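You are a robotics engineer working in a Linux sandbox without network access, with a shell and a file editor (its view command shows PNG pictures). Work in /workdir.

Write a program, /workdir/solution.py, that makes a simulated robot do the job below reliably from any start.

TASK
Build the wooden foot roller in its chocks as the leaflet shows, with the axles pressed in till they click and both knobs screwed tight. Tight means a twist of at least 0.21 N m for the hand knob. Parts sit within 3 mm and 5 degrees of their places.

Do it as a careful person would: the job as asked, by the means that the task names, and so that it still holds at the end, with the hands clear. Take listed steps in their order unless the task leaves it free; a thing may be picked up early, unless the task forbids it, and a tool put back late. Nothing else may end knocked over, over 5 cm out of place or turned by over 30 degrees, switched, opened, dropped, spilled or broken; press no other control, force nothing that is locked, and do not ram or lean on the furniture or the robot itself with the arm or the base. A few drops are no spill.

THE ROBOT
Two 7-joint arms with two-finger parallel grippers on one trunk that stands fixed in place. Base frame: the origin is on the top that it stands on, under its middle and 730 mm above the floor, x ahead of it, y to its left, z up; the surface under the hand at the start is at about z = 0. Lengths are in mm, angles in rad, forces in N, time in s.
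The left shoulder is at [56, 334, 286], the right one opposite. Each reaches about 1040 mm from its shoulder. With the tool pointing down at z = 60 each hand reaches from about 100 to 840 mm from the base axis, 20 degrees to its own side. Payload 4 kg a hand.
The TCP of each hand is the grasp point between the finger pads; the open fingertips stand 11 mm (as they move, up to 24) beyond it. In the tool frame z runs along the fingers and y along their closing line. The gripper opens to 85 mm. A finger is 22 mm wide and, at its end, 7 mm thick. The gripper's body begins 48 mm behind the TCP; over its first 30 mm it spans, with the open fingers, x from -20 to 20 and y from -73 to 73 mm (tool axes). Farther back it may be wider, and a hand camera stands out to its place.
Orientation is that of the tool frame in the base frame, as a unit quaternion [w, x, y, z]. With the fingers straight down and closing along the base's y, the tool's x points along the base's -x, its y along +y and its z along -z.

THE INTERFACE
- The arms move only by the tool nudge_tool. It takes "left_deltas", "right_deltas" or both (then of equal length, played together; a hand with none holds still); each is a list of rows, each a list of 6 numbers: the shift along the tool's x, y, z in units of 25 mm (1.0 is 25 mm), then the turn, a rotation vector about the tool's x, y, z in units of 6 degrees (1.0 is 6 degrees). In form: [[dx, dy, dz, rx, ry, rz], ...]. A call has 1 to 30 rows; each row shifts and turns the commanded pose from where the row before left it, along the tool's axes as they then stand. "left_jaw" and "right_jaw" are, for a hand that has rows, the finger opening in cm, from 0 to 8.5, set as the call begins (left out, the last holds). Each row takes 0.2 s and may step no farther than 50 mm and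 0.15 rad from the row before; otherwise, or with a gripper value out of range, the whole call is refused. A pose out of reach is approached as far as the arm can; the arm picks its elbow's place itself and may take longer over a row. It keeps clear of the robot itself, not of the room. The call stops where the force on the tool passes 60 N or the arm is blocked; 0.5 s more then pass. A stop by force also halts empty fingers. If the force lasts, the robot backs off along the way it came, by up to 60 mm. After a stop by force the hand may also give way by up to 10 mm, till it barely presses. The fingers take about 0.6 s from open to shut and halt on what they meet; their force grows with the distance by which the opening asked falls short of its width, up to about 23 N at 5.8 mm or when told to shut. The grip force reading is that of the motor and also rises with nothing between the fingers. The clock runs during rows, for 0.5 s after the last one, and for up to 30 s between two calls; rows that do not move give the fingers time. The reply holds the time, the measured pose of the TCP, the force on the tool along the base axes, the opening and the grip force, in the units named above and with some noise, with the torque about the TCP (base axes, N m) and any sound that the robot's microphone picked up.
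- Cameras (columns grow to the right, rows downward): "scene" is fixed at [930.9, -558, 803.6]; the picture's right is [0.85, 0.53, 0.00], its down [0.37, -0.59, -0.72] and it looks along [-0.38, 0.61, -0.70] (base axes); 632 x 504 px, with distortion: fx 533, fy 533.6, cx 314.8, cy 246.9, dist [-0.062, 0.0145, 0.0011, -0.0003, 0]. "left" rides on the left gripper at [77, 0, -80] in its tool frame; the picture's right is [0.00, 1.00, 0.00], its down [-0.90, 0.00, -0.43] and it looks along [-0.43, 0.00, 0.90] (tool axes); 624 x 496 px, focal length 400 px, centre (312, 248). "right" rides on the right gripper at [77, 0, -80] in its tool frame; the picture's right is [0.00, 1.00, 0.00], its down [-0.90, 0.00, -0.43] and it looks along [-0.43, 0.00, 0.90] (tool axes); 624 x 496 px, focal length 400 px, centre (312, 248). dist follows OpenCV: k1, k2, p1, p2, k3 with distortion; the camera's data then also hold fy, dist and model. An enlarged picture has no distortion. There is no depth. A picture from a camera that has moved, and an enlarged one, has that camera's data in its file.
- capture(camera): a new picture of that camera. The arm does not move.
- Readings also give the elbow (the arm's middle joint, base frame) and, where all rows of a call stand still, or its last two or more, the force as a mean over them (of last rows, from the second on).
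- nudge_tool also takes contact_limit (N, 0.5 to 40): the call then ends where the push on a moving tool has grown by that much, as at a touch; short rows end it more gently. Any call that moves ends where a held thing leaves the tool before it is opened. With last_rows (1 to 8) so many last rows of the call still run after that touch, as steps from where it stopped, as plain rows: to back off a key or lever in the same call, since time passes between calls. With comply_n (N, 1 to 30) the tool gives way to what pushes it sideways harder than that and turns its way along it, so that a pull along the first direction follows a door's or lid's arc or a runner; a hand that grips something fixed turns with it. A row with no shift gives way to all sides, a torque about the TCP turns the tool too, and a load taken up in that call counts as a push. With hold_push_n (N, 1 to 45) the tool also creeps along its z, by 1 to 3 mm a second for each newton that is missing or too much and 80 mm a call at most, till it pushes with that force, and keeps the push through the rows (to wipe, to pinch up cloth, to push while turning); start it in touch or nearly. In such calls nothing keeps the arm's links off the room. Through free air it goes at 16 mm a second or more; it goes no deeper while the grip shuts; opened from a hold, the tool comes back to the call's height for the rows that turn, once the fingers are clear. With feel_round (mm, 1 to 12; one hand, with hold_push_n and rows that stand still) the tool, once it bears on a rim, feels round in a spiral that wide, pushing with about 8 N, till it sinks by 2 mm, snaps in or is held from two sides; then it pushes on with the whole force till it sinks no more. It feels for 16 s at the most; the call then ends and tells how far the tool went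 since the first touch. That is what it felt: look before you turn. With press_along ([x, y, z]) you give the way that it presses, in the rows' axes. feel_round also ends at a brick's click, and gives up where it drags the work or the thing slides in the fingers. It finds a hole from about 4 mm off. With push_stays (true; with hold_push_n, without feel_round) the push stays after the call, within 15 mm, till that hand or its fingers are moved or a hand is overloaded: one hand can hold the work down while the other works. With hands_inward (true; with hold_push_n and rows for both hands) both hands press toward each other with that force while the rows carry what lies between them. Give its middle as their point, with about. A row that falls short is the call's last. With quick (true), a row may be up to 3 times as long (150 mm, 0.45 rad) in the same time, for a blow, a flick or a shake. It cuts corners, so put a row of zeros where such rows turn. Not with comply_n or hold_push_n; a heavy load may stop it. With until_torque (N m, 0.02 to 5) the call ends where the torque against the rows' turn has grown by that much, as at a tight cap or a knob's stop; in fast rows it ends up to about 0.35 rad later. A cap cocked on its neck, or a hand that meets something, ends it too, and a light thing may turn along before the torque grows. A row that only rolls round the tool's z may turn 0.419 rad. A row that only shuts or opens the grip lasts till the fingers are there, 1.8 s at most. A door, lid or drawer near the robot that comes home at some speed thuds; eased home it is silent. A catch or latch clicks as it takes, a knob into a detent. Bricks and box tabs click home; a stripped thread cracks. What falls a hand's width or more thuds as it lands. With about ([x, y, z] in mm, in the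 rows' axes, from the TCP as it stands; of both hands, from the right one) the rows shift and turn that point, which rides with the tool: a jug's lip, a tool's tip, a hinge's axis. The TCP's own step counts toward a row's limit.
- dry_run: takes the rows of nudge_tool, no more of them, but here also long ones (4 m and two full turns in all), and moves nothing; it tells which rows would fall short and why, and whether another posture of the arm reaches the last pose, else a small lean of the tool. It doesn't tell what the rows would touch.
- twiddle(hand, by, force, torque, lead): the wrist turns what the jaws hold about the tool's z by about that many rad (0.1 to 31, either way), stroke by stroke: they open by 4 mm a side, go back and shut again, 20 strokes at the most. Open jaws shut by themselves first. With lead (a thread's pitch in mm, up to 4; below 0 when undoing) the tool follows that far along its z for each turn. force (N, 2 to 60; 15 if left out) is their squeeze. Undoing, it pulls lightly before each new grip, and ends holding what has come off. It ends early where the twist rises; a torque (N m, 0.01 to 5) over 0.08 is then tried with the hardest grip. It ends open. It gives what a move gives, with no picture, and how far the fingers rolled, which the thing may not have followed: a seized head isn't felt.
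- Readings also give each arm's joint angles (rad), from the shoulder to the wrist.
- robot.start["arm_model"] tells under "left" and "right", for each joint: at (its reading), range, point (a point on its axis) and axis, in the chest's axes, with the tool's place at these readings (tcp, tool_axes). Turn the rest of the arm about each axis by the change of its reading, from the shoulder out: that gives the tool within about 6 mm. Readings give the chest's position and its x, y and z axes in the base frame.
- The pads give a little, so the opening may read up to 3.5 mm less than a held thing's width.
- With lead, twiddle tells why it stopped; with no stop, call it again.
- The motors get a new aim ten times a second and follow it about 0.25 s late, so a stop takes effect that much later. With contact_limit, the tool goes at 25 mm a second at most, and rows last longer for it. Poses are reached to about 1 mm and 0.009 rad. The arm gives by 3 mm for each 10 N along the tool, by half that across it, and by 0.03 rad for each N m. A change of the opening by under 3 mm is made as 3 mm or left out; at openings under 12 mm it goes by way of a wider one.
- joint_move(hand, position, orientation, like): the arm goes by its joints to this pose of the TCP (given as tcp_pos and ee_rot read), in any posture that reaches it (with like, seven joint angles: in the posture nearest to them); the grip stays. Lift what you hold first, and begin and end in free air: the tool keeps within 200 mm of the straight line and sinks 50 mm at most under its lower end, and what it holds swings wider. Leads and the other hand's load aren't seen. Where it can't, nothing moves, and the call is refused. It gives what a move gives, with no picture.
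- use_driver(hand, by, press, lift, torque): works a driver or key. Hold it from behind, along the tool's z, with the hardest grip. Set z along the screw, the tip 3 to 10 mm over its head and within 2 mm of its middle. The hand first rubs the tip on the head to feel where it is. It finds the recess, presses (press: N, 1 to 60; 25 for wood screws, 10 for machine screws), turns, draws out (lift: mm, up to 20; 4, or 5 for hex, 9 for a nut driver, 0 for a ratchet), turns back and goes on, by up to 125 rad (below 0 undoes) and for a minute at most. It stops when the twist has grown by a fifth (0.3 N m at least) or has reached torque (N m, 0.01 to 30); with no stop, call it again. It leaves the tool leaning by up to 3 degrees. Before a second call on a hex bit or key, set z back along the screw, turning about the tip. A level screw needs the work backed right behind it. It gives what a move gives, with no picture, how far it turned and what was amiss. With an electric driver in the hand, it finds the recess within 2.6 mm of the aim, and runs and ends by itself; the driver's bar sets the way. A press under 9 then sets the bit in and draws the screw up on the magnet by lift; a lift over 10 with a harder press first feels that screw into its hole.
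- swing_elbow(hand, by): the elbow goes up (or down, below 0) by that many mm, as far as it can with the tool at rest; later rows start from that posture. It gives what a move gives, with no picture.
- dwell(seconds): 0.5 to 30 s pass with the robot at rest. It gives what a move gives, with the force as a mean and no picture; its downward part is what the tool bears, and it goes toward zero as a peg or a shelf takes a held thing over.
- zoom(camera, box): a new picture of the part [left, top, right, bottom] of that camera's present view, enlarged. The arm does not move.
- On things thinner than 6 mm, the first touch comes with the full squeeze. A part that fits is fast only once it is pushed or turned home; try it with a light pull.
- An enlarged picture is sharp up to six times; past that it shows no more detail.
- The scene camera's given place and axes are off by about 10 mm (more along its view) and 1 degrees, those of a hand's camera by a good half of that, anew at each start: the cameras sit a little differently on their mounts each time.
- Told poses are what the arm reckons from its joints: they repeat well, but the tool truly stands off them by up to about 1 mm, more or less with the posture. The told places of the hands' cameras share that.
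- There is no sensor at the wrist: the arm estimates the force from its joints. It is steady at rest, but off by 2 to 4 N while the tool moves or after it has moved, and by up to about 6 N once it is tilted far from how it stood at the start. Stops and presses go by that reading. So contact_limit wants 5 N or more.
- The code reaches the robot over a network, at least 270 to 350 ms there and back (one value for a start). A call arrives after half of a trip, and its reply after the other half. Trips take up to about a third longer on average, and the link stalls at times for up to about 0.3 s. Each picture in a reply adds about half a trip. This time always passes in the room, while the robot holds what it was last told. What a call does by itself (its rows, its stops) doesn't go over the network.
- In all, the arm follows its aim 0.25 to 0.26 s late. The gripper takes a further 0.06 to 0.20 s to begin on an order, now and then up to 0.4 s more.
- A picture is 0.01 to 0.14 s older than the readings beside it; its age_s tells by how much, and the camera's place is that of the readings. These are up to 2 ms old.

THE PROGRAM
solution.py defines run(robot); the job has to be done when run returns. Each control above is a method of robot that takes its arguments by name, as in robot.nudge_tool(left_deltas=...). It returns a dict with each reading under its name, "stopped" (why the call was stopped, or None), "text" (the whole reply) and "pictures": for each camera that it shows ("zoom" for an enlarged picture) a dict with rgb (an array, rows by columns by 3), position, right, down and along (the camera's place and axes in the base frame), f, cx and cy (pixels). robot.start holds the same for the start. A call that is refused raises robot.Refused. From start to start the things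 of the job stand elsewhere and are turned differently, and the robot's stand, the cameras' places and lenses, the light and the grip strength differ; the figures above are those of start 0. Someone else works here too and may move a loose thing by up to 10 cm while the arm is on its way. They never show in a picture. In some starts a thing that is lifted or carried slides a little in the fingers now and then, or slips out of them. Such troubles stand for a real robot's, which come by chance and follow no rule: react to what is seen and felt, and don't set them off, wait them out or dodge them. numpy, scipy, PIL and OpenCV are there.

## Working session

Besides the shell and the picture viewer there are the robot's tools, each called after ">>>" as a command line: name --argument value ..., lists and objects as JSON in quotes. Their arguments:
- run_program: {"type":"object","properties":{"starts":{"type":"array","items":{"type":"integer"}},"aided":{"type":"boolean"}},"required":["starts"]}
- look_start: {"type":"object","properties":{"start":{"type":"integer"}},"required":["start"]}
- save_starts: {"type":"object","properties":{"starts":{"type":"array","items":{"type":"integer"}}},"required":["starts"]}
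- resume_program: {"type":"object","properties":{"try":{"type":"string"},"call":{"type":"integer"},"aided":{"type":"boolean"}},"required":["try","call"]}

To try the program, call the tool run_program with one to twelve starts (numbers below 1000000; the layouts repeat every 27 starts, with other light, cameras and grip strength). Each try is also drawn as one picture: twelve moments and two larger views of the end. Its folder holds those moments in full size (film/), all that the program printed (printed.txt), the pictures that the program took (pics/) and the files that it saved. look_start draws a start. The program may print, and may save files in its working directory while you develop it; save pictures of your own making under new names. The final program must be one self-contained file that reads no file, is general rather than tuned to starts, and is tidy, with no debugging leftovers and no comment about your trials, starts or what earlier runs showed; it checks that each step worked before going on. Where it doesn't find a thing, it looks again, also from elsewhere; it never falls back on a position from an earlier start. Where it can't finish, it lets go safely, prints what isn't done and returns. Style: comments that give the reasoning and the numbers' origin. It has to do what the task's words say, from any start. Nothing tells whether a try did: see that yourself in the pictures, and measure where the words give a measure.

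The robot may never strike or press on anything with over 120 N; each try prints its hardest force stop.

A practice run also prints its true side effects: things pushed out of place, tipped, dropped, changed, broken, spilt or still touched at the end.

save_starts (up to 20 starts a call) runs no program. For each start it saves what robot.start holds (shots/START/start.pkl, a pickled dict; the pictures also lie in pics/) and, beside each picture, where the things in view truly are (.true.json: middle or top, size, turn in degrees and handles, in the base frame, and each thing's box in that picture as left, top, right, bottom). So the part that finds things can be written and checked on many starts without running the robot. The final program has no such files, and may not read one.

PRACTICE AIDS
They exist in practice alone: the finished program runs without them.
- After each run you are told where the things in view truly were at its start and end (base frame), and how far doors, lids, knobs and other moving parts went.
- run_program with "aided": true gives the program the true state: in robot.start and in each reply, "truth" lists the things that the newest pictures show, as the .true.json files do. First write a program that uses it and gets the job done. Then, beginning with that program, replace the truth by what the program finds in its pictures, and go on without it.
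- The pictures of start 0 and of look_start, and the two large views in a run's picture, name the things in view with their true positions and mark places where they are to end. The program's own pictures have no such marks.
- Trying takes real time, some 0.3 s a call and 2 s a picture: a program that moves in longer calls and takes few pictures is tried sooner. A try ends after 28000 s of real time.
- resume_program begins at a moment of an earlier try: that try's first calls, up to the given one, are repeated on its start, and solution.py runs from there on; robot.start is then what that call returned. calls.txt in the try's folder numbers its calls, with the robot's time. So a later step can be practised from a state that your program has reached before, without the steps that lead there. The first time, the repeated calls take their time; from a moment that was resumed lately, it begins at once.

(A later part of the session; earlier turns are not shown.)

View /workdir/tmp/o.png

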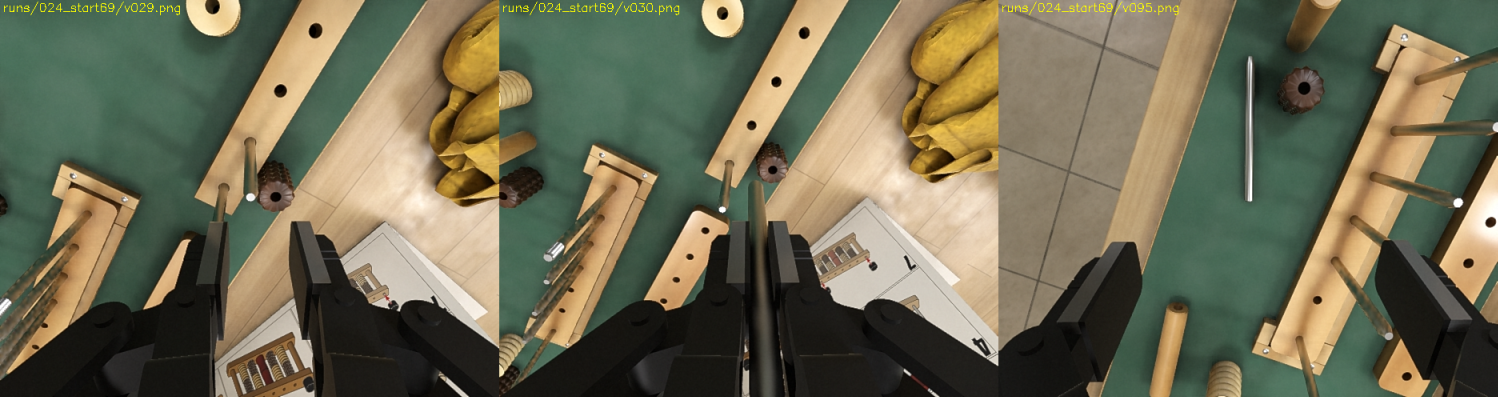

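```bash
cd /workdir; ls; wc -l src/*; cat build.sh; cat src/00_head*
```

```text
__pycache__
build.sh
dev
pics
runs
shots
solution.py
src
start0
tmp
tools_m.py
   98 src/00_head.py
  282 src/10_view.py
  411 src/20_parts.py
  250 src/30_arm.py
  111 src/40_room.py
  566 src/50_job.py
 1718 total
#!/bin/bash
# build.sh [extra dev files...]  -> solution.py
cd /workdir; cat src/*.py "$@" > solution.py; python3 -m py_compile solution.py && wc -l solution.py
"""Builds the wooden foot roller as its leaflet shows.

Lengths are in mm and angles in degrees, in the robot's base frame, unless a name or a comment says otherwise.
"""
import collections
import functools
import itertools

import cv2
import numpy as np
from scipy import ndimage
from scipy.optimize import least_squares
from scipy.spatial.transform import Rotation

# ---------------------------------------------------------------------------
# The kit. Its sizes are measured from pictures; where things stand is found anew each time.
# ---------------------------------------------------------------------------

MAT_TOP = 12.0
MAT_SIZE = (856.0, 316.0)          # the chocks are screwed to the middle of the mat's board
CHOCKS_SIZE = (312.0, 74.0)
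CHOCKS_TOP = 22.0
CHOCKS = (((0, -30), (312, 14)), ((-138, 0), (36, 74)), ((138, 0), (36, 74)))   # (along, ahead) and size: open in front
RAIL_SIZE = (284.0, 46.0)
RAIL_THICKNESS = 16.0
RAIL_TOP = MAT_TOP + RAIL_THICKNESS
PITCH = 40.0
AXLE_PLACES = (-80.0, -40.0, 0.0, 40.0, 80.0)
ROD_PLACE = 122.0
TOP_PLACES = (-ROD_PLACE,) + AXLE_PLACES + (ROD_PLACE,)
BASE_HOLE_RADIUS = 4.0
TOP_HOLE_RADIUS = 4.55
BORE_RADIUS = 4.3
ROD_TOP = 152.0
AXLE_TOP = 136.0                   # the same in the stand and, pressed home, in the rail
STAND_SIZE = (220.0, 37.0)
STAND_TOP = 36.0
STAND_HOLE_RADIUS = 4.4
STAND_PLACES = (-90.0, -45.0, 0.0, 45.0, 90.0)

# The round parts, each with its radius and its length.
SIZES = {"ribbed": (16.0, 46.0), "studded": (16.0, 46.0), "waisted": (16.0, 46.0), "spacer": (10.0, 94.0),
         "knob": (16.0, 24.0), "axle": (4.0, 120.0)}
ONE_WAY_UP = ("knob", "axle")      # a knob's top is domed, an axle's tapered; the others fit either way
RIB_PITCH = 46.0 / 6

# The leaflet's steps 2 to 7. A slot is a kind of part, its place along the base rail and the height of its underside.
Slot = collections.namedtuple("Slot", "kind place bottom")
LOWER_ROLLERS = ("ribbed", "studded", "waisted", "studded", "ribbed")
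UPPER_ROLLERS = ("studded", "ribbed", "waisted", "ribbed", "studded")
SPACER_TOP = RAIL_TOP + SIZES["spacer"][1]
STEPS = {
    "axles": [Slot("axle", place, AXLE_TOP - SIZES["axle"][1]) for place in AXLE_PLACES],
    "lower rollers": [Slot(kind, place, RAIL_TOP) for kind, place in zip(LOWER_ROLLERS, AXLE_PLACES)],
    "upper rollers": [Slot(kind, place, RAIL_TOP + SIZES[kind][1]) for kind, place in zip(UPPER_ROLLERS, AXLE_PLACES)],
    "spacers": [Slot("spacer", place, RAIL_TOP) for place in (-ROD_PLACE, ROD_PLACE)],
    "top rail": [Slot("rail", 0.0, SPACER_TOP)],
    "knobs": [Slot("knob", place, SPACER_TOP + RAIL_THICKNESS) for place in (-ROD_PLACE, ROD_PLACE)],
}
KNOB_CUP = 6.7                     # how far a rod goes into a knob before their threads meet
THREAD_PITCH = 1.25                # M8

UP = np.array([0.0, 0.0, 1.0])
GREEN = 0.17   # log(green / red) is 0.2 to 0.45 on the mat, about 0 on the knobs and under 0 on all else

# ---------------------------------------------------------------------------
# The hand, in its tool frame
# ---------------------------------------------------------------------------

CAMERA_POS = np.array([77.0, 0.0, -79.4])
CAMERA_AXES = Rotation.from_euler("zy", [90, -25.48], degrees=True).as_matrix()   # right, down, along
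PALM = 48.0                        # how far behind the TCP the body begins
WRIST = 310.0                      # how far behind the TCP the wrist bends
GRIP_DEPTH = 16.0                  # how far beyond the TCP the pads take a part: 8 mm short of their ends
SLIDE = 24.0                       # how far a part is allowed to have slid down in the fingers

# A bore finds its rod from 1 mm off. If it misses, it is tapped on at these offsets along and across the pads: a
# hexagonal net of 1.5 mm, nearest first, and longer along the pads, where the fingers don't centre a part.
TAPS = sorted(((1.5 * i + 0.75 * (j % 2), 1.3 * j) for i in range(-6, 7) for j in range(-3, 4)),
              key=lambda tap: np.hypot(tap[0] / 2, tap[1]))[:45]


def fingertip(gap):
    """How far the fingertips stand beyond the TCP: they swing on 57 mm links, from 11 mm when wide open."""
    return float(np.sqrt(57.15 ** 2 - (gap / 2 - 5.1) ** 2) - 32.2)


def finger_hulls(gap):
    """The corners of the fingers and their links, as four convex pieces."""
    g, tip = gap / 2, fingertip(gap)
    knuckle = 60 + 0.155 * gap
    finger = [(11, g, tip), (11, g + 7, tip), (11, g + 15, tip - 36), (11, g, tip - 38)]
    links = [(13, g, tip - 38), (13, g + 15, tip - 36), (14, g + 32, tip - 42), (16, knuckle, -78), (20, 8, -78),
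             (20, g - 2, tip - 46)]
    return [np.array([(sx * x, sy * y, z) for x, y, z in piece for sx in (-1, 1)], float)
            for piece in (finger, links) for sy in (-1, 1)]
```

```bash
cd /workdir; cat src/50_job*
```

```text
# ---------------------------------------------------------------------------
# The job
# ---------------------------------------------------------------------------

class Job:
    """What is known of the kit, and the steps that build it."""

    def __init__(self, robot):
        self.robot = robot
        self.arms = [Arm(robot, "left"), Arm(robot, "right")]
        self.arm = self.arms[0]      # the one at work; the other is parked
        self.open = [slot for slots in STEPS.values() for slot in slots]
        self.parts = []              # the loose round parts, with the axles in the stand
        self.stand = self.top = None
        self.emptied = set()         # the stand's holes that were seen empty
        self.failed = []             # (a part's middle, the yaw) of the grips that came to nothing

    @property
    def base(self):
        return self.arm.rail

    def run(self):
        for arm in self.arms:
            arm.go_home()
        for arm in self.arms:
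            self.use(arm).calibrate()
        surveyed, detours = False, 0
        while self.open:
            slots = next(left for left in ([s for s in step if s in self.open] for step in STEPS.values()) if left)
            before = len(self.open)
            try:
                if not surveyed:
                    self.survey(detours)
                    surveyed = True
                self.advance(slots)
            except Setback as setback:
                print(f"Setback: {setback}.")
                surveyed = False
                self.let_go()
            # Mending one drop may take six rounds that fit nothing: to make room, to shove, to shift and to turn a part.
            detours = detours + 1 if len(self.open) == before else 0
            if detours >= 15:
                raise Trouble("fifteen tries in a row have fitted nothing")

    def use(self, arm):
        if arm is not self.arm:
            self.arm.park()
            self.arm = arm
        return arm

    def other(self, arm):
        return self.arms[arm is self.arms[0]]

    def let_go(self):
        """Frees both hands, setting down what they hold, and brings the arms back to their known posture."""
        for arm in sorted(self.arms, key=lambda arm: arm.load is not None):
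            self.arm = arm
            for careful in (True, True, False):
                try:
                    if arm.load is not None and careful:
                        self.put_down([arm])
                    elif arm.load is not None:   # with no better place, it is lowered where it is
                        arm.touches(at_height(arm.aim, MAT_TOP))
                    if arm.gap < 60:
                        arm.release(round(arm.gap) + 10)
                    arm.go_home()
                    break
                except Setback as setback:
                    print(f"Setback: {setback}.")

    # ----- What stands where -----

    def ground(self):
        bars = [(Rail(self.base.point(*place, CHOCKS_TOP), self.base.angle), size) for place, size in CHOCKS]
        bars += [(self.base, RAIL_SIZE), (self.stand, STAND_SIZE), (self.top, RAIL_SIZE)]
        return Ground(self.base, [Block(place, size) for place, size in bars if place is not None])

    def round_things(self, but=None):
        """The rods, and the round parts both fitted and loose, as blocks."""
        fitted = [slot for slots in STEPS.values() for slot in slots if slot not in self.open and slot.kind != "rail"]
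        parts = self.parts + [Part(s.kind, self.base.point(s.place, 0, s.bottom + SIZES[s.kind][1] / 2)) for s in fitted]
        rods = [Block(Rail(self.base.point(place, 0, ROD_TOP), 0), radius=4) for place in (-ROD_PLACE, ROD_PLACE)]
        return rods + [Block.of(part) for part in parts if part is not but]

    def blocks(self, but=None):
        """All that is known to stand on the mat."""
        return [bar for bar in self.ground().bars if bar.place is not but] + self.round_things(but)

    def missing(self):
        """How many parts of each kind are still needed and haven't been found."""
        found = [part.kind for part in self.parts] + ["rail"] * (self.top is not None)
        return collections.Counter(slot.kind for slot in self.open) - collections.Counter(found)

    def survey(self, detours):
        """Looks along the mat with both hands and, if parts are missing then, along both its edges too.

        After each setback it looks from other places than before.
        """
        views, shift = [], (0, -40, 25, -20)[detours % 4]
        for rows in ((0,), (-150, 170)):
            for arm in (self.arm, self.other(self.arm)):
                self.use(arm)
                for row, ahead in enumerate(rows):
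                    # A view shows 290 mm of the mat's length, so that each part shows in two at least.
                    for along in (440, 330, 220, 110, 0)[::-1 if row else 1]:
                        arm.travel(arm.rail.point(arm.side * (along + shift), ahead + shift, 310), arm.side * 90, jaw=85)
                        views.append(arm.look())
            self.take_stock(views)
            if not self.missing():
                return
        for kind, count in self.missing().items():
            if kind in SIZES:
                self.parts += lying_parts(views, self.ground(), kind, self.round_things(), count, [place for place, _ in self.failed])

    def take_stock(self, views):
        if STEPS["top rail"][0] in self.open:
            self.top = find_bar(views, self.base, RAIL_SIZE, RAIL_TOP, [])
        loose_top = [(self.top, RAIL_SIZE)] if self.top else []
        self.stand = find_bar(views, self.base, STAND_SIZE, STAND_TOP, loose_top) or self.stand
        self.parts = upright_parts(views, self.ground())
        if self.stand is not None and self.missing()["axle"]:
            for view in views:
                self.emptied.update(empty_holes(view, self.stand, STAND_PLACES))
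            self.parts += [Part("axle", self.stand.point(place, 0, AXLE_TOP - SIZES["axle"][1] / 2))
                           for place in STAND_PLACES if place not in self.emptied]

    # ----- Choosing a grip -----

    def yaw_at_rail(self, arm, rail):
        """The fingers close across the rail, where no neighbour stands."""
        return rail.angle - 90 + arm.side * 90

    def fitters(self, slot):
        """The arms that reach over this slot with the part in the hand."""
        z = {"axle": 125, "spacer": 270}.get(slot.kind, 205)
        return [arm for arm in self.arms if arm.reaches(arm.rail.point(slot.place, 0, z))]

    def ranked(self, grips):
        """Those of some grips on one part that are in reach and leave the hand room, best first."""
        good, ground, blocks = [], self.ground(), grips and self.blocks(but=grips[0].part)
        for grip in grips:
            arm, pos = grip.arm, grip.place(ground)
            if pos is not None and arm.reaches(pos + 50 * UP, grip.yaw, grip.tilt):
                grip.cost = crowding(self.base, blocks, pos, grip.yaw, grip.tilt, grip.jaw) + 20 * (arm is not self.arm)
                grip.cost += grip.flaw + 0.03 * abs(grip.yaw - arm.side * 90) + 0.1 * (abs(grip.tilt) + abs(grip.tilt + grip.turn))
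                if np.isfinite(grip.cost):
                    grip.cost += 15 * hidden(blocks, grip.part.top, pos, grip.yaw, grip.tilt)
                    grip.cost += 25 * sum(level(middle - grip.part.middle) < 12 and abs(wrap(yaw - grip.yaw)) < 35
                                          for middle, yaw in self.failed)
                    good.append(grip)
        return sorted(good, key=lambda grip: grip.cost)

    def choose(self, slots):
        """The best (grip, slot) by which one arm takes an upright part straight to its place, or None."""
        options = []
        for part, arm in itertools.product(self.parts, self.arms):
            places = [slot for slot in slots if slot.kind == part.kind and arm in self.fitters(slot)]
            if places and part.upright:
                along = self.base.local(part.middle)[0]
                for grip, slot in itertools.product(self.ranked(upright_grips(arm, part, [0]))[:1], places):
                    # Each side has the parts for its own half; those near the middle, in reach of both arms, go last.
                    cost = grip.cost + 100 * (along * slot.place < 0) - 0.03 * arm.side * (along + slot.place)
                    options.append((cost, grip, slot))
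        return min(options, key=lambda option: option[0])[1:] if options else None

    def righting_grips(self, part):
        """The grips that bring a part a step nearer to standing where it can be taken, best first."""
        if part.upright:
            return self.ranked([grip for arm in self.arms for grip in upright_grips(arm, part, [0, 15, -15, 27, -27, 38])])
        if part.lying and not self.ground().is_flat_under(part):   # how steeply it leans isn't known
            return []
        if part.kind == "axle":   # near its flat end, so that the other hand has room on its top
            return self.ranked([grip for arm in self.arms for grip in pinches(arm, part, [0]) if grip.along <= -40])
        return self.ranked([grip for arm in self.arms for grip in turning_grips(arm, part)])

    def shifting_grips(self, part):
        """The grips by which a lying part can be lifted as it is, to be laid flat elsewhere, best first."""
        tilts = (0, 20, -20) if part.kind == "axle" else (0, 15, -15, 27, -27, 38)
        return self.ranked([grip for arm in self.arms for grip in pinches(arm, part, tilts)]) if part.lying else []

    # ----- Taking and setting down -----

    def sight(self, part):
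        """Measures a part anew from where the hand is, as somebody may have moved it."""
        view = self.arm.look()
        if part.kind == "knob":
            seen = sight_knob(view, self.ground(), part)
        elif part.lying:
            seen = sight_lying(view, self.ground(), part, self.round_things(but=part))[1]
        elif part.kind == "axle":
            place = self.stand_place(part)
            self.emptied.update(empty_holes(view, self.stand, [place]))
            stand = None if place in self.emptied else refine_bar([view], self.stand, STAND_SIZE)
            seen = stand and Part("axle", stand.point(place, 0, part.middle[2]))
        else:
            seen = sight_upright(view, part)
        if seen is None:
            raise Setback(f"the {part.kind} part is not where it was seen")
        part.middle, part.axis = seen.middle, seen.axis

    def stand_place(self, axle):
        return min(STAND_PLACES, key=lambda place: level(self.stand.point(place) - axle.middle))

    def take(self, grip):
        """Takes a part and lifts it. False if a close look shows that it rests otherwise than the grip was made for."""
        arm, part, ground, planned = self.use(grip.arm), grip.part, self.ground(), grip.part.axis
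        by_outline = part.lying or part.kind == "knob"
        self.failed.append((part.middle, grip.yaw))
        if by_outline:   # which is plainest from straight above; a tilt brings that well into the picture
            arm.travel(part.middle + 275 * UP - tool_axes(grip.yaw, 15) @ CAMERA_POS, grip.yaw, 15, 85)
        else:
            arm.travel(grip.place(ground) + UP * (110 if part.kind == "axle" else 90), grip.yaw, grip.tilt, grip.jaw)
        self.sight(part)
        if part.lying:
            grip.yaw += wrap(bearing(part.axis) - bearing(planned))
        if part.axis @ planned < 0.9 or not self.ranked([grip]):
            return False
        if by_outline:
            arm.travel(grip.place(ground) + 140 * UP, grip.yaw, grip.tilt, grip.jaw)
        arm.descend(grip.place(ground) - grip.sink * UP)
        arm.close_on(grip.width)
        self.failed.pop()
        self.parts.remove(part)
        taken_at, rot = arm.pos, tool_axes(grip.yaw, grip.tilt)
        axis = part.axis if part.kind in ONE_WAY_UP or not grip.turn else unit(grip.yaw) * np.sign(grip.tilt)
        arm.load = Load(part.kind, (part.middle - taken_at) @ rot, axis @ rot, grip.tilt + grip.turn)
        arm.rise(arm.aim[2] + 25, step=8)
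        arm.rise(arm.travel_height(), rest=1)
        if part.kind == "axle" and part.upright:   # the hole that it leaves tells best where it stood
            self.emptied.add(self.stand_place(part))
            for hole in holes_near(arm.look(), self.stand, [self.stand_place(part)], STAND_HOLE_RADIUS).values():
                arm.load.middle[0] = at_height(hole - taken_at, 0) @ rot[:, 0]
        return True

    def free_spots(self, takers):
        """Places on the mat with room round them that the working arm and one of these reach, best first."""
        spots = mat_grid(self.base, MAT_TOP, 25.0).reshape(-1, 3)
        spots = spots[self.base.covers(spots, MAT_SIZE, -45)]
        room = np.min([block.beside(spots) for block in self.blocks()], 0)
        cost = 0.1 * np.linalg.norm(spots - self.arm.aim, axis=1) - np.minimum(room, 90)
        return [spots[i] for i in np.argsort(cost)
                if room[i] > 35 and all(any(arm.reaches(at_height(spots[i], 200)) for arm in arms) for arms in (takers, [self.arm]))]

    def resting_places(self, takers):
        """The ways to set the working hand's load down, as (the part as it then rests, TCP, yaw), best first."""
        arm, load, blocks, ground, ways = self.arm, self.arm.load, self.blocks(), self.ground(), []
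        for rank, spot in enumerate(self.free_spots(takers)[:60:3]):
            for yaw in arm.side * np.arange(30.0, 271, 20):
                middle, axis, pos = load.resting(spot, yaw)
                part = Part(load.kind, middle, axis)
                cost = crowding(self.base, blocks, pos, yaw, load.tilt, arm.gap + 16) + rank + 0.03 * abs(yaw - arm.yaw)
                if not part.upright:   # laid along the mat, it suits the leaning hands best
                    room = min(block.beside(part.spine()).min() for block in blocks) - part.radius
                    cost += 30 * abs(axis[0]) if room > 15 and ground.height(part.spine()).min() > 0 else np.inf
                if np.isfinite(cost) and arm.reaches(pos + 150 * UP, yaw, load.tilt):
                    ways.append((cost, part, pos, yaw))
        return [way[1:] for way in sorted(ways, key=lambda way: way[0])]

    def put_down(self, takers):
        """Sets the working hand's load down on a free spot where one of these arms can take it again."""
        arm, load, part = self.arm, self.arm.load, None
        if load.kind == "rail":   # back where it came from
            yaw = self.yaw_at_rail(arm, self.top)
            pos = load.resting(at_height(self.top.middle, MAT_TOP), yaw)[2]
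        else:
            if load.kind == "axle" and abs(load.axis[2]) > 0.5:   # it can't stand on the mat, so it is laid over
                load.tilt = 45
            for part, pos, yaw in self.resting_places(takers)[:60]:
                if arm.can_take(pos, yaw, load.tilt) and (not part.lying or self.righting_grips(part)):
< truncated lines 272-289 >
...is)
        top = taker.rail.point(*giver.rail.local(top), top[2])   # each arm has its own measure of the rail
        way = tool_axes(taker.side * 270, -45)[:, 2]
        taker.travel(top - 50 * way, taker.side * 270, -45, 24)
        taker.touches(top + depth * way)
        taker.close_on(2 * SIZES["axle"][0])
        taker.load, giver.load = Load("axle", [0, 0, half - depth], -UP), None
        giver.set_jaw(30)
        giver.move(giver.aim - 80 * giver.aim_rot[:, 2], loaded=True)
        self.use(taker)

    def lanes(self, part):
        """The pushes, as (length, direction), after which a hemmed-in part could be taken, shortest first.

        A long part slides along itself; a short one is pushed along the base rail, which is what hems it in.
        """
        ground, lanes = self.ground(), []
        line = part.axis if part.lying and part.length > 60 else unit(self.base.angle)
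        walls = [block for block in self.blocks(but=part) if block.top > ground.height(part.middle)]
        stood = part.middle
        for way in (line, -line):
            for length in range(30, 241, 30):
                part.middle = stood + length * way
                if not self.base.covers(part.middle, MAT_SIZE) or min(wall.beside(part.middle + part.extent(way) * way) for wall in walls) < 1:
                    break
                if self.shifting_grips(part) or self.righting_grips(part):
                    lanes.append((length + 15, way))
                    break
        part.middle = stood
        return sorted(lanes, key=lambda lane: lane[0])

    def shove(self, part):
        """Pushes a part clear with the shut fingers, if there is room for that; a new look round must follow."""
        blocks, floor = self.blocks(but=part), self.ground().height(part.middle)
        for (length, way), aside, tilt, arm in itertools.product(self.lanes(part), (0, 10, -10), (0, -12, -24), self.arms):
            for yaw in yaws_at(arm, bearing(way) + 90, 180):
                rot = tool_axes(yaw, tilt)
                tip = part.middle - part.extent(way) * way - 18 * way + aside * np.cross(UP, way)
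                start = at_height(tip, floor + 3.5 + 11 * abs(rot[2, 0])) - fingertip(0) * rot[:, 2]
                lane = [start + distance * way for distance in np.linspace(0, length + 10, 8)]
                if all(arm.reaches(p + 50 * UP, yaw, tilt) and np.isfinite(crowding(self.base, blocks, p, yaw, tilt, 0)) for p in lane):
                    self.use(arm).travel(start + 140 * UP, yaw, tilt, 0)
                    arm.descend(start - 2.5 * UP)
                    arm.touches(lane[-1] - 2.5 * UP, 15)
                    raise Setback(f"the {part.kind} part had to be pushed clear")

    def fetch(self, parts):
        """Does one step towards standing one of these parts where it can be taken well. False if there is no room."""
        for ways in (self.righting_grips, self.shifting_grips):
            grips = [grip for part in parts for grip in ways(part)[:20]]
            for grip in sorted(grips, key=lambda grip: grip.cost + 0.2 * level(grip.part.middle - grip.arm.shoulder)):
                if self.use(grip.arm).can_take(grip.place(self.ground()), grip.yaw, grip.tilt):
                    slot = next(slot for slot in self.open if slot.kind == grip.part.kind)
                    if not self.take(grip):
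                        return True
                    if slot.kind == "axle" and grip.part.lying and ways == self.righting_grips:
                        self.hand_over()
                        self.fit(slot)
                    else:
                        self.put_down(self.fitters(slot))
                    return True
        for part in parts:
            if part.lying or part.kind != "axle":
                self.shove(part)
        return False

    def grip_top_rail(self):
        """Closes a hand on the top rail as near its middle as there is room, and tells how far from there that is."""
        if self.top is None:
            raise Setback("the top rail is missing")
        arm = self.use(min(self.arms, key=lambda arm: level(self.top.middle - arm.shoulder) - 60 * (arm is self.arm)))
        arm.travel(self.top.point(-arm.side * 30, 0, 260), self.yaw_at_rail(arm, self.top), jaw=85)
        top = find_top_rail(arm.look())
        if top is None:
            raise Setback("the top rail is not where it was seen")
        self.top, yaw, jaw = top, self.yaw_at_rail(arm, top), RAIL_SIZE[1] + 10
        blocks = self.blocks(but=top)
        # The fingertips end 4 mm over the mat. Beside the rollers there may be room for the hand at the rail's ends only.
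        ways = [(crowding(self.base, blocks, top.point(along, 0, RAIL_TOP + 9), yaw, 0, jaw) + 0.6 * abs(along), along)
                for along in range(-130, 131, 10)]
        cost, along = min(ways)
        if not np.isfinite(cost):
            raise Setback("there is no room to take the top rail")
        arm.travel(top.point(along, 0, 170), yaw, jaw=jaw)
        arm.descend(top.point(along, 0, RAIL_TOP + 9))
        holes = holes_near(arm.look(), top, TOP_PLACES, TOP_HOLE_RADIUS)
        if len(holes) < 2 or level(Rail.through(list(holes), list(holes.values())).point(along) - top.point(along)) > 4:
            raise Setback("the top rail is not where it was seen")
        self.top = Rail.through(list(holes), list(holes.values()))
        arm.close_on(RAIL_SIZE[1])
        return along

    def draw_top_rail(self):
        """Draws the gripped top rail 25 mm farther from the base rail, and lets go of it."""
        away = 25 * np.sign(self.base.local(self.top.middle)[1]) * unit(self.base.angle - 90)
        self.arm.move(self.arm.aim + away, step=5, loaded=True)
        self.top = Rail(self.top.middle + away, self.top.angle)
        self.arm.set_jaw(RAIL_SIZE[1] + 10)

    def make_room(self, part, others):
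        """Moves the top rail if it lies beside a hemmed-in part and has room on the mat, else the part's nearest neighbour."""
        if (STEPS["top rail"][0] in self.open and self.top and self.top.covers(part.middle, RAIL_SIZE, 45)
                and self.base.covers(self.top.middle, MAT_SIZE, -40)):
            self.grip_top_rail()
            self.draw_top_rail()
            raise Setback(f"the top rail had to be drawn clear of the {part.kind} part")
        others = sorted(others, key=lambda other: level(other.middle - part.middle))
        if not self.fetch([other for other in others[:1] if level(other.middle - part.middle) < 150]):
            raise Setback(f"there is no room to take the {part.kind} part")

    # ----- Fitting -----

    def lower(self, place, rim, bottom):
        """Brings the load over a place on the base rail, past the height `rim`, till it is felt to rest at `bottom`."""
        arm, load, width = self.arm, self.arm.load, self.arm.gap
        yaw = self.yaw_at_rail(arm, arm.rail)
        target = load.resting(arm.rail.point(place, 0, bottom), yaw)[2]
        # A lower roller has to slide down the last 30 mm by itself, as the axle's top would meet the palm.
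        short = max(0.0, rim + 4 - PALM - target[2])
        try:
            arm.travel(target + UP * (rim - bottom + SLIDE + 8), yaw)
            return self.tap_home(target, rim - bottom, short if short > 8 else -8)
        except Setback:
            if arm.load is not None or level(arm.pos - target) > 6:
                raise
        # It slipped out right over its place and may have fallen home, so the fingers feel for it there.
        arm.set_jaw(round(width) + 16)
        arm.descend(target + (short - 2) * UP)
        arm.close_on(width)
        arm.load = load

    def tap_home(self, target, depth, end):
        """Taps till the load goes in by its depth, going no lower than `end` over the TCP's target.

        Sliding it about would tilt it in the fingers. The highest touch tells how far it has slid down in them.
        """
        arm, clicks, margin = self.arm, self.arm.clicks, min(SLIDE, depth / 2)
        highest, lowest, best = depth, np.inf, None
        for along, across in TAPS:
            spot = target + along * unit(arm.yaw) + across * unit(arm.yaw + 90)
            if lowest < highest - depth + margin:   # so an earlier tap was in after all
                spot = best
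            arm.move(at_height(spot, arm.aim[2]))
            touched = arm.touches(spot + end * UP)
            for _ in range(3):   # it may bind on the way, and goes on from where the stop has eased the hand to
                if touched and SLIDE < arm.pos[2] - target[2] < depth - 5:
                    touched = arm.touches(at_height(arm.aim, target[2] + end), 12)
            if not touched and end < 0:
                raise Setback(f"there is nothing for the {arm.load.kind} part to rest on")
            height = arm.pos[2] - target[2]
            if not touched or arm.clicks > clicks or height < highest - depth + margin:
                return
            highest = max(highest, height)
            if height < lowest:
                lowest, best = height, spot
            arm.rise(target[2] + highest + min(depth, 11) + 3)
        raise Setback(f"the {arm.load.kind} part won't go on")

    def is_down(self, along, z):
        """Presses with the shut fingers on what has been fitted, harder if need be; True if its top is at this height."""
        arm = self.arm
        seat = arm.rail.point(along, 0, z + fingertip(0))
        arm.travel(seat + 25 * UP, arm.yaw, jaw=0)
        for _ in range(2):
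            if not arm.touches(seat - 14 * UP, 12):
                raise Setback("a part that was just fitted is not there")
            if arm.pos[2] < seat[2] + 2.5:
                return True
        return False

    def advance(self, slots):
        """Fits a part in one of these slots, or does what has to come first."""
        needed = [part for part in self.parts if any(slot.kind == part.kind for slot in self.open)]
        # What has fallen on the rail or against the chocks would be hemmed in by the next parts.
        if self.fetch([part for part in needed if self.base.covers(part.middle, CHOCKS_SIZE, 18)]):
            return
        if slots[0].kind == "rail":
            return self.fit_top_rail(slots[0])
        choice, parts = self.choose(slots), [part for part in needed if any(slot.kind == part.kind for slot in slots)]
        if choice is not None:
            if self.take(choice[0]):
                self.fit(choice[1])
        elif not parts:
            raise Setback("parts are missing: " + ", ".join(f"{count} {kind}" for kind, count in self.missing().items()))
        elif not self.fetch(parts):
            self.make_room(parts[0], [part for part in needed if part not in parts])

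    def fit(self, slot):
        if slot.kind == "axle":
            self.press_axle(slot)
        elif slot.kind == "knob":
            self.lower(slot.place, ROD_TOP, ROD_TOP - KNOB_CUP)
            self.screw_knob(slot)
        else:
            self.lower(slot.place, ROD_TOP if slot.kind == "spacer" else AXLE_TOP, slot.bottom)
        self.arm.release(2 * SIZES[slot.kind][0] + 16)
        if slot.kind == "knob" and not self.is_down(slot.place, slot.bottom + SIZES["knob"][1]):
            raise Trouble("a knob has jammed on its thread")
        self.open.remove(slot)

    def press_axle(self, slot):
        """Presses in steps of some 7 N, with the palm once the pads slip, till it clicks.

        It clicks only if it stands straight. It can lean only along the pads, so the hand tries other places that way.
        """
        arm, before = self.arm, self.arm.clicks
        self.lower(slot.place, RAIL_TOP, slot.bottom + 1)
        over = arm.aim
        for aside in (0, 2.5, -2.5, 5, -5):
            arm.move(at_height(over + aside * unit(arm.yaw), arm.aim[2]), loaded=True)
            while arm.clicks == before and arm.read("ft_force")[2] < 44:
                arm.rise(arm.aim[2] - 4, loaded=True)
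                if arm.pos[2] < AXLE_TOP - PALM - 4:
                    raise Setback("an axle has toppled in the fingers")
            arm.rise(arm.pos[2] + 1, loaded=True)
            if arm.clicks > before:
                return
        raise Setback("an axle won't click")

    def screw_knob(self, slot):
        """Runs the knob down its thread, about six turns, and then measures how tight it is."""
        arm = self.arm
        over, yaw = arm.rail.point(slot.place), arm.yaw
        arm.load = None   # the rod holds it from here on
        for _ in range(6):
            arm.call("twiddle", hand=arm.hand, by=25, lead=THREAD_PITCH, torque=0.35, force=15)
            tight = arm.said("rose to the torque")
            arm.adopt()
            arm.move(at_height(over, max(arm.aim[2], slot.bottom + SIZES["knob"][1] + 2)), yaw, 0, jaw=48, rest=1)
            if tight and self.twist() > 0.28:
                return
        raise Trouble("a knob won't come tight")

    def twist(self):
        """The twist (N m) that the knob bears: it is turned on with the hardest grip, up to 0.4 or till the pads slip.

        Single readings wander by 0.15 N m, so three are averaged, and the aim lies well over the 0.21 asked for.
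        """
        arm, yaw = self.arm, self.arm.yaw
        arm.set_jaw(0)
        slack = []
        for _ in range(3):
            arm.move(rest=3, loaded=True)
            slack.append(arm.read("moment")[2])
        twists = []
        while len(twists) < 3 or (len(twists) < 15 and np.mean(twists[-3:]) < 0.4):
            arm.move(yaw=arm.yaw - 1.5, rest=3, loaded=True)
            twists.append(arm.read("moment")[2] - np.mean(slack))
        arm.set_jaw(48)
        arm.move(yaw=yaw)
        return float(np.mean(twists[-3:]))

    def fit_top_rail(self, slot):
        if abs(self.grip_top_rail()) > 20:   # too far from its middle to lift it: it is drawn clear and taken anew
            return self.draw_top_rail()
        arm = self.arm
        arm.load = Load("rail", (self.top.middle - UP * RAIL_THICKNESS / 2 - arm.pos) @ tool_axes(arm.yaw), -UP)
        arm.rise(arm.aim[2] + 25, step=8)
        self.lower(slot.place, ROD_TOP, slot.bottom)
        arm.release(RAIL_SIZE[1] + 20)
        # It is pressed down between the axles: at its middle and, if it hangs on a rod, at both ends too.
        if not any(self.is_down(along, slot.bottom + RAIL_THICKNESS) and abs(along) < PITCH for along in (20, 100, -100, -20)):
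            raise Trouble("the top rail won't go down")
        self.top = Rail(self.base.point(0, 0, slot.bottom + RAIL_THICKNESS), self.base.angle)
        self.open.remove(slot)


def run(robot):
    job = Job(robot)
    try:
        job.run()
    except (Trouble, Setback, robot.Refused) as trouble:
        undone = [name for name, slots in STEPS.items() if any(slot in job.open for slot in slots)]
        print(f"Not finished, as {trouble}. Not done: {', '.join(undone)}.")
        job.let_go()
    else:
        job.arm.park()
        print("The foot roller is built.")
```

```bash
cd /workdir; sed -n 268,294p src/50_job.py; cat src/30_arm.py
```

```text
            if load.kind == "axle" and abs(load.axis[2]) > 0.5:   # it can't stand on the mat, so it is laid over
                load.tilt = 45
            for part, pos, yaw in self.resting_places(takers)[:60]:
                if arm.can_take(pos, yaw, load.tilt) and (not part.lying or self.righting_grips(part)):
                    break
            else:
                raise Setback(f"there is no free spot for the {load.kind} part")
        arm.travel(pos + 30 * UP, yaw, load.tilt)
        arm.touches(pos - 10 * UP)
        arm.release(round(arm.gap) + 16)
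        self.parts += [part] if part else []
        arm.rise(arm.aim[2] + 50, step=15)

    def hand_over(self):
        """Passes an axle that was pinched as it lay to the other hand, which takes it by its top as from the stand.

        Both hands lean outward by 45 degrees and so stand at right angles; the taker's camera is underneath.
        """
        giver, taker, load = self.arm, self.other(self.arm), self.arm.load
        half, depth = SIZES["axle"][1] / 2, PALM - 3
        giver.travel(giver.rail.point(giver.side * 30, -60, 330), *((giver.side * 90, 45) if load.axis[0] > 0 else (giver.side * 270, -45)))
        top = giver.pos + giver.rot @ (load.middle + half * load.axis)
        top = taker.rail.point(*giver.rail.local(top), top[2])   # each arm has its own measure of the rail
        way = tool_axes(taker.side * 270, -45)[:, 2]
        taker.travel(top - 50 * way, taker.side * 270, -45, 24)
        taker.touches(top + depth * way)
        taker.close_on(2 * SIZES["axle"][0])


# ---------------------------------------------------------------------------
# The arms
# ---------------------------------------------------------------------------

class Trouble(Exception):
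    """The job can't go on; the message says why."""


class Setback(Exception):
    """A step went wrong in a way that a look round and a new try may mend."""


def tool_axes(yaw, tilt=0.0):
    """The tool's axes as columns. At yaw 0 the fingers close along y and the camera is on the robot's side.

    A tilt turns the tool about the fingers' closing line, the camera's side upward.
    """
    return Rotation.from_euler("ZY", [yaw, 180 + tilt], degrees=True).as_matrix()


class Load:
    """What a hand holds, with its middle and its axis in the tool frame, and the tilt at which it is to be set down."""

    def __init__(self, kind, middle, axis, tilt=0):
        self.kind, self.axis, self.tilt = kind, axis, tilt
        self.middle = np.multiply(middle, [1, 0, 1])   # the fingers centre it between them

    def resting(self, spot, yaw):
        """Its middle, its axis and the TCP when it rests on this spot."""
        radius, length = SIZES.get(self.kind, (0, RAIL_THICKNESS))
        rot = tool_axes(yaw, self.tilt)
        axis = rot @ self.axis
        middle = spot + UP * (abs(axis[2]) * length / 2 + level(axis) * radius)
        return middle, axis, middle - rot @ self.middle

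    @property
    def hang(self):
        """How far it reaches under the TCP."""
        return self.resting(np.zeros(3), 0)[2][2]


class Arm:
    """One arm with its hand and camera. It keeps track of the commanded pose, as rows are steps from it."""

    REACH = 728.0   # from shoulder to wrist, just short of the 735 mm of the straight arm

    def __init__(self, robot, hand):
        self.robot, self.hand = robot, hand
        self.side = 1 if hand == "left" else -1
        self.reply = robot.start
        self.fix = np.zeros(6)       # the camera's mounting error
        self.offset = np.zeros(3)    # from the TCP's reading to the TCP that goes with the camera's told place
        self.rail = None             # the base rail as this arm measures it
        self.load = None
        self.clicks = 0              # how many it has heard
        self.shoulder = np.array(robot.start["chest position"]) + robot.start["arm_model"][hand]["point"][1]
        self.adopt()

    def read(self, name):
        return np.array(self.reply[f"{self.hand}_{name}"], float)

    @property
    def pos(self):
        return self.read("tcp_pos") + self.offset

    @property
    def rot(self):
        return Rotation.from_quat(np.roll(self.read("ee_rot"), -1)).as_matrix()

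    @property
    def gap(self):
        return float(self.read("finger_gap"))

    def said(self, words):
        return words in self.reply["text"]

    def call(self, control, **arguments):
        self.reply = getattr(self.robot, control)(**arguments)
        self.clicks += self.said("snap") or self.said("click")
        if self.said("left the tool"):
            self.load = None
            self.adopt()
            raise Setback(f"a part slipped out of the {self.hand} hand")

    def adopt(self, near_yaw=None):
        """Takes the measured pose for the commanded one, as after a stop or a control that moves by itself."""
        self.aim, self.aim_rot = self.pos, self.rot
        if near_yaw is None:   # the last joint is in the middle of its range at a yaw of about 150 to the arm's side
            near_yaw = self.side * (150 - np.degrees(self.read("joint angles")[6]))
        self.yaw = near_yaw + wrap(bearing(self.aim_rot[:, 1]) - 90 - near_yaw)
        self.tilt = float(np.degrees(np.arctan2(self.aim_rot[2, 0], -self.aim_rot[2, 2])))

    def wrist(self, pos, yaw, tilt):
        """The wrist's place for this pose, from the shoulder."""
        return pos - WRIST * tool_axes(yaw, tilt)[:, 2] - self.shoulder

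    def reaches(self, pos, yaw=0.0, tilt=0.0):
        return 300 < np.linalg.norm(self.wrist(pos, yaw, tilt)) < self.REACH - 3

    def within_reach(self, pos, yaw, tilt):
        """The place itself or, if it is too far, the nearest one at its height. High waypoints are drawn in so."""
        wrist = self.wrist(pos, yaw, tilt)
        beyond = level(wrist) - np.sqrt(self.REACH ** 2 - wrist[2] ** 2)
        return pos - max(beyond, 0.0) * at_height(wrist, 0) / level(wrist)

    def rows(self, poses):
        """The rows that lead from the commanded pose through these (place, yaw, tilt)."""
        rows, pos, rot = [], self.aim, self.aim_rot
        for place, yaw, tilt in poses:
            after = tool_axes(yaw, tilt)
            turn = Rotation.from_matrix(rot.T @ after).as_rotvec(degrees=True)
            rows.append(np.r_[rot.T @ (place - pos) / 25, turn / 6].tolist())
            pos, rot = place, after
        return rows

    def line(self, pos, yaw, tilt, step, turn):
        """Poses on the way from the commanded one to this one, at most `step` mm and `turn` degrees apart."""
        start, end = np.r_[self.aim, self.yaw, self.tilt], np.r_[pos, yaw, tilt]
        count = np.ceil(max(1, np.linalg.norm(pos - self.aim) / step, np.linalg.norm((end - start)[3:]) / turn))
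        return [(self.within_reach(p[:3], p[3], p[4]), p[3], p[4]) for p in np.linspace(start, end, int(count) + 1)[1:]]

    def can_take(self, pos, yaw, tilt):
        """Whether the joints allow this pose, coming down to it from above."""
        over = at_height(pos, 230)
        poses = self.line(over, yaw, 0, 150, 40) + [(self.within_reach(over, yaw, tilt), yaw, tilt), (pos, yaw, tilt)]
        return "every row is in reach" in self.robot.dry_run(**{f"{self.hand}_deltas": self.rows(poses)})["text"]

    def move(self, pos=None, yaw=None, tilt=None, jaw=None, step=40.0, rest=0, loaded=False, **options):
        """Goes in a straight line, `step` mm a row, and rests for some rows. False if a contact limit ended it.

        A loaded arm gives way, so that its reading says nothing of the commanded pose.
        """
        pos = self.aim if pos is None else np.array(pos, float)
        yaw = self.yaw if yaw is None else yaw
        tilt = self.tilt if tilt is None else tilt
        length = np.linalg.norm(pos - self.aim)
        poses = self.line(pos, yaw, tilt, step, 7.5)   # a row may turn by 8.6 degrees
        rows = self.rows(poses) + [[0.0] * 6] * rest
        if jaw is not None:
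            options[f"{self.hand}_jaw"] = jaw / 10
        for first in range(0, len(rows), 30):
            self.call("nudge_tool", **{f"{self.hand}_deltas": rows[first:first + 30]}, **options)
            if self.reply["stopped"]:
                self.adopt((self.yaw + yaw) / 2)
                if self.said("as much as was asked"):
                    return False
                raise Setback(f"the {self.hand} arm was stopped")
        self.aim, self.aim_rot, self.yaw, self.tilt = poses[-1][0], tool_axes(yaw, tilt), yaw, tilt
        if not loaded:
            self.learn(0.3 if length < 30 else 0.1)
        return True

    def learn(self, share):
        """Puts a share of the miss down to the commanded pose; the rest is chance (0.35 mm, 2 after a long move)."""
        miss, twist = self.pos - self.aim, Rotation.from_matrix(self.rot @ self.aim_rot.T).as_rotvec()
        if np.linalg.norm(miss) > 12 or np.linalg.norm(twist) > 0.1:
            self.adopt(self.yaw)
            raise Setback(f"the {self.hand} arm fell short of a pose")
        self.aim = self.aim + share * miss
        self.aim_rot = Rotation.from_rotvec(share * twist).as_matrix() @ self.aim_rot

    def rise(self, z, **options):
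        self.move(at_height(self.aim, z), **options)

    def travel_height(self, tilt=0.0):
        """The height at which the fingers, their load and, in a hand tilted its way, the camera pass well over the rods."""
        camera = -(tool_axes(0, tilt) @ [95, 0, -78])[2]
        return ROD_TOP + 25 + max(28, camera, self.load.hang + SLIDE - 17 if self.load else 0)

    def travel(self, pos, yaw, tilt=0.0, jaw=None):
        """Goes up, across and down to a pose."""
        safe = self.travel_height(min(tilt, self.tilt))
        if self.aim[2] < safe - 3:
            self.rise(safe)
        over = at_height(pos, max(safe, pos[2]))
        if abs(yaw - self.yaw) > 20:   # a leaning hand that swings round would bend the wrist beyond its range
            if abs(self.tilt) > 16:
                self.move(tilt=0)
            if abs(tilt) > 16:
                self.move(over, yaw, 0, jaw)
        self.move(over, yaw, tilt, jaw, rest=int(safe <= pos[2]))
        if safe > pos[2]:
            self.move(pos, rest=1)

    def go_home(self):
        """Goes by its joints to a pose beside the table's middle, in a posture with the elbow up and the wrist free."""
        self.rise(max(self.aim[2], 400), loaded=True)
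        turn = np.roll(Rotation.from_matrix(tool_axes(self.side * 90)).as_quat(), 1)
        self.call("joint_move", hand=self.hand, position=[380.0, self.side * 540.0, 400.0], orientation=turn.tolist(),
                  like=[-0.9, 0.3, -0.4, 1.5, 0.1, 1.4, 1.9])
        self.adopt(self.side * 90)

    def park(self):
        """Makes way for the other arm."""
        place = np.array([380.0, self.side * 540.0, 340.0])
        if level(self.aim - place) > 10:
            self.travel(place, self.side * 90)

    def touches(self, pos, limit=7.0):
        """Goes to a place at 25 mm a second; True if it met something on the way. The force reading wanders by 4 N."""
        return not self.move(pos, step=5.0, contact_limit=limit)

    def set_jaw(self, gap):
        self.move(jaw=gap, rest=3, loaded=True)

    def descend(self, pos):
        """Comes straight down to a grip, feeling its way. A first stop may be the force reading's wander."""
        self.move(at_height(pos, self.aim[2]))
        if self.touches(pos) and self.touches(pos) and self.pos[2] > pos[2] + 3:
            raise Setback("the hand met something on its way down to a part")

    def close_on(self, width):
        """Shuts the fingers and checks that something this wide is between them."""
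        self.set_jaw(0)
        if not width - 5 < self.gap < width + 3:   # the pads give by up to 3.5 mm
            found = self.gap
            self.set_jaw(min(max(width, found) + 16, 85))
            raise Setback(f"the fingers shut to {found:.0f} mm where {width:.0f} were expected")

    def release(self, jaw):
        self.set_jaw(jaw)
        self.load = None

    def look(self):
        return View(self.robot.capture(camera=self.hand)["pictures"][self.hand], self.gap, self.fix)

    def calibrate(self):
        """Finds the base rail and, from its holes as seen from all round, the camera's mounting error."""
        for place in ([440, 0, 330], [440, -90, 360], [440, 90, 360], [400, 0, 400]):
            self.travel(np.array(place, float), self.side * 20, jaw=85)
            views = [self.look()]
            rail = find_base_rail(views[0])
            if rail is not None:
                break
        else:
            raise Trouble("the base rail is not to be seen")
        offsets = [views[0].tool_pos - self.pos]
        for along, ahead, z, yaw in ((0, -20, 215, 25), (-20, 0, 230, 70), (40, 0, 240, 110), (0, 10, 215, 160),
                                     (40, 70, 270, 180)):
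            self.travel(rail.point(self.side * along, ahead, z), self.side * yaw)
            views.append(self.look())
            offsets.append(views[-1].tool_pos - self.pos)
        for _ in range(2):   # the second round measures the holes with the corrected camera
            self.fix, rail, count, error = adjust_camera(views, rail, self.fix)
        if count < 4 or error > 0.6:
            raise Trouble("too few of the base rail's holes show to set the camera by them")
        self.rail, self.offset = rail, np.mean(offsets, 0)
        self.aim = self.aim + self.offset
```

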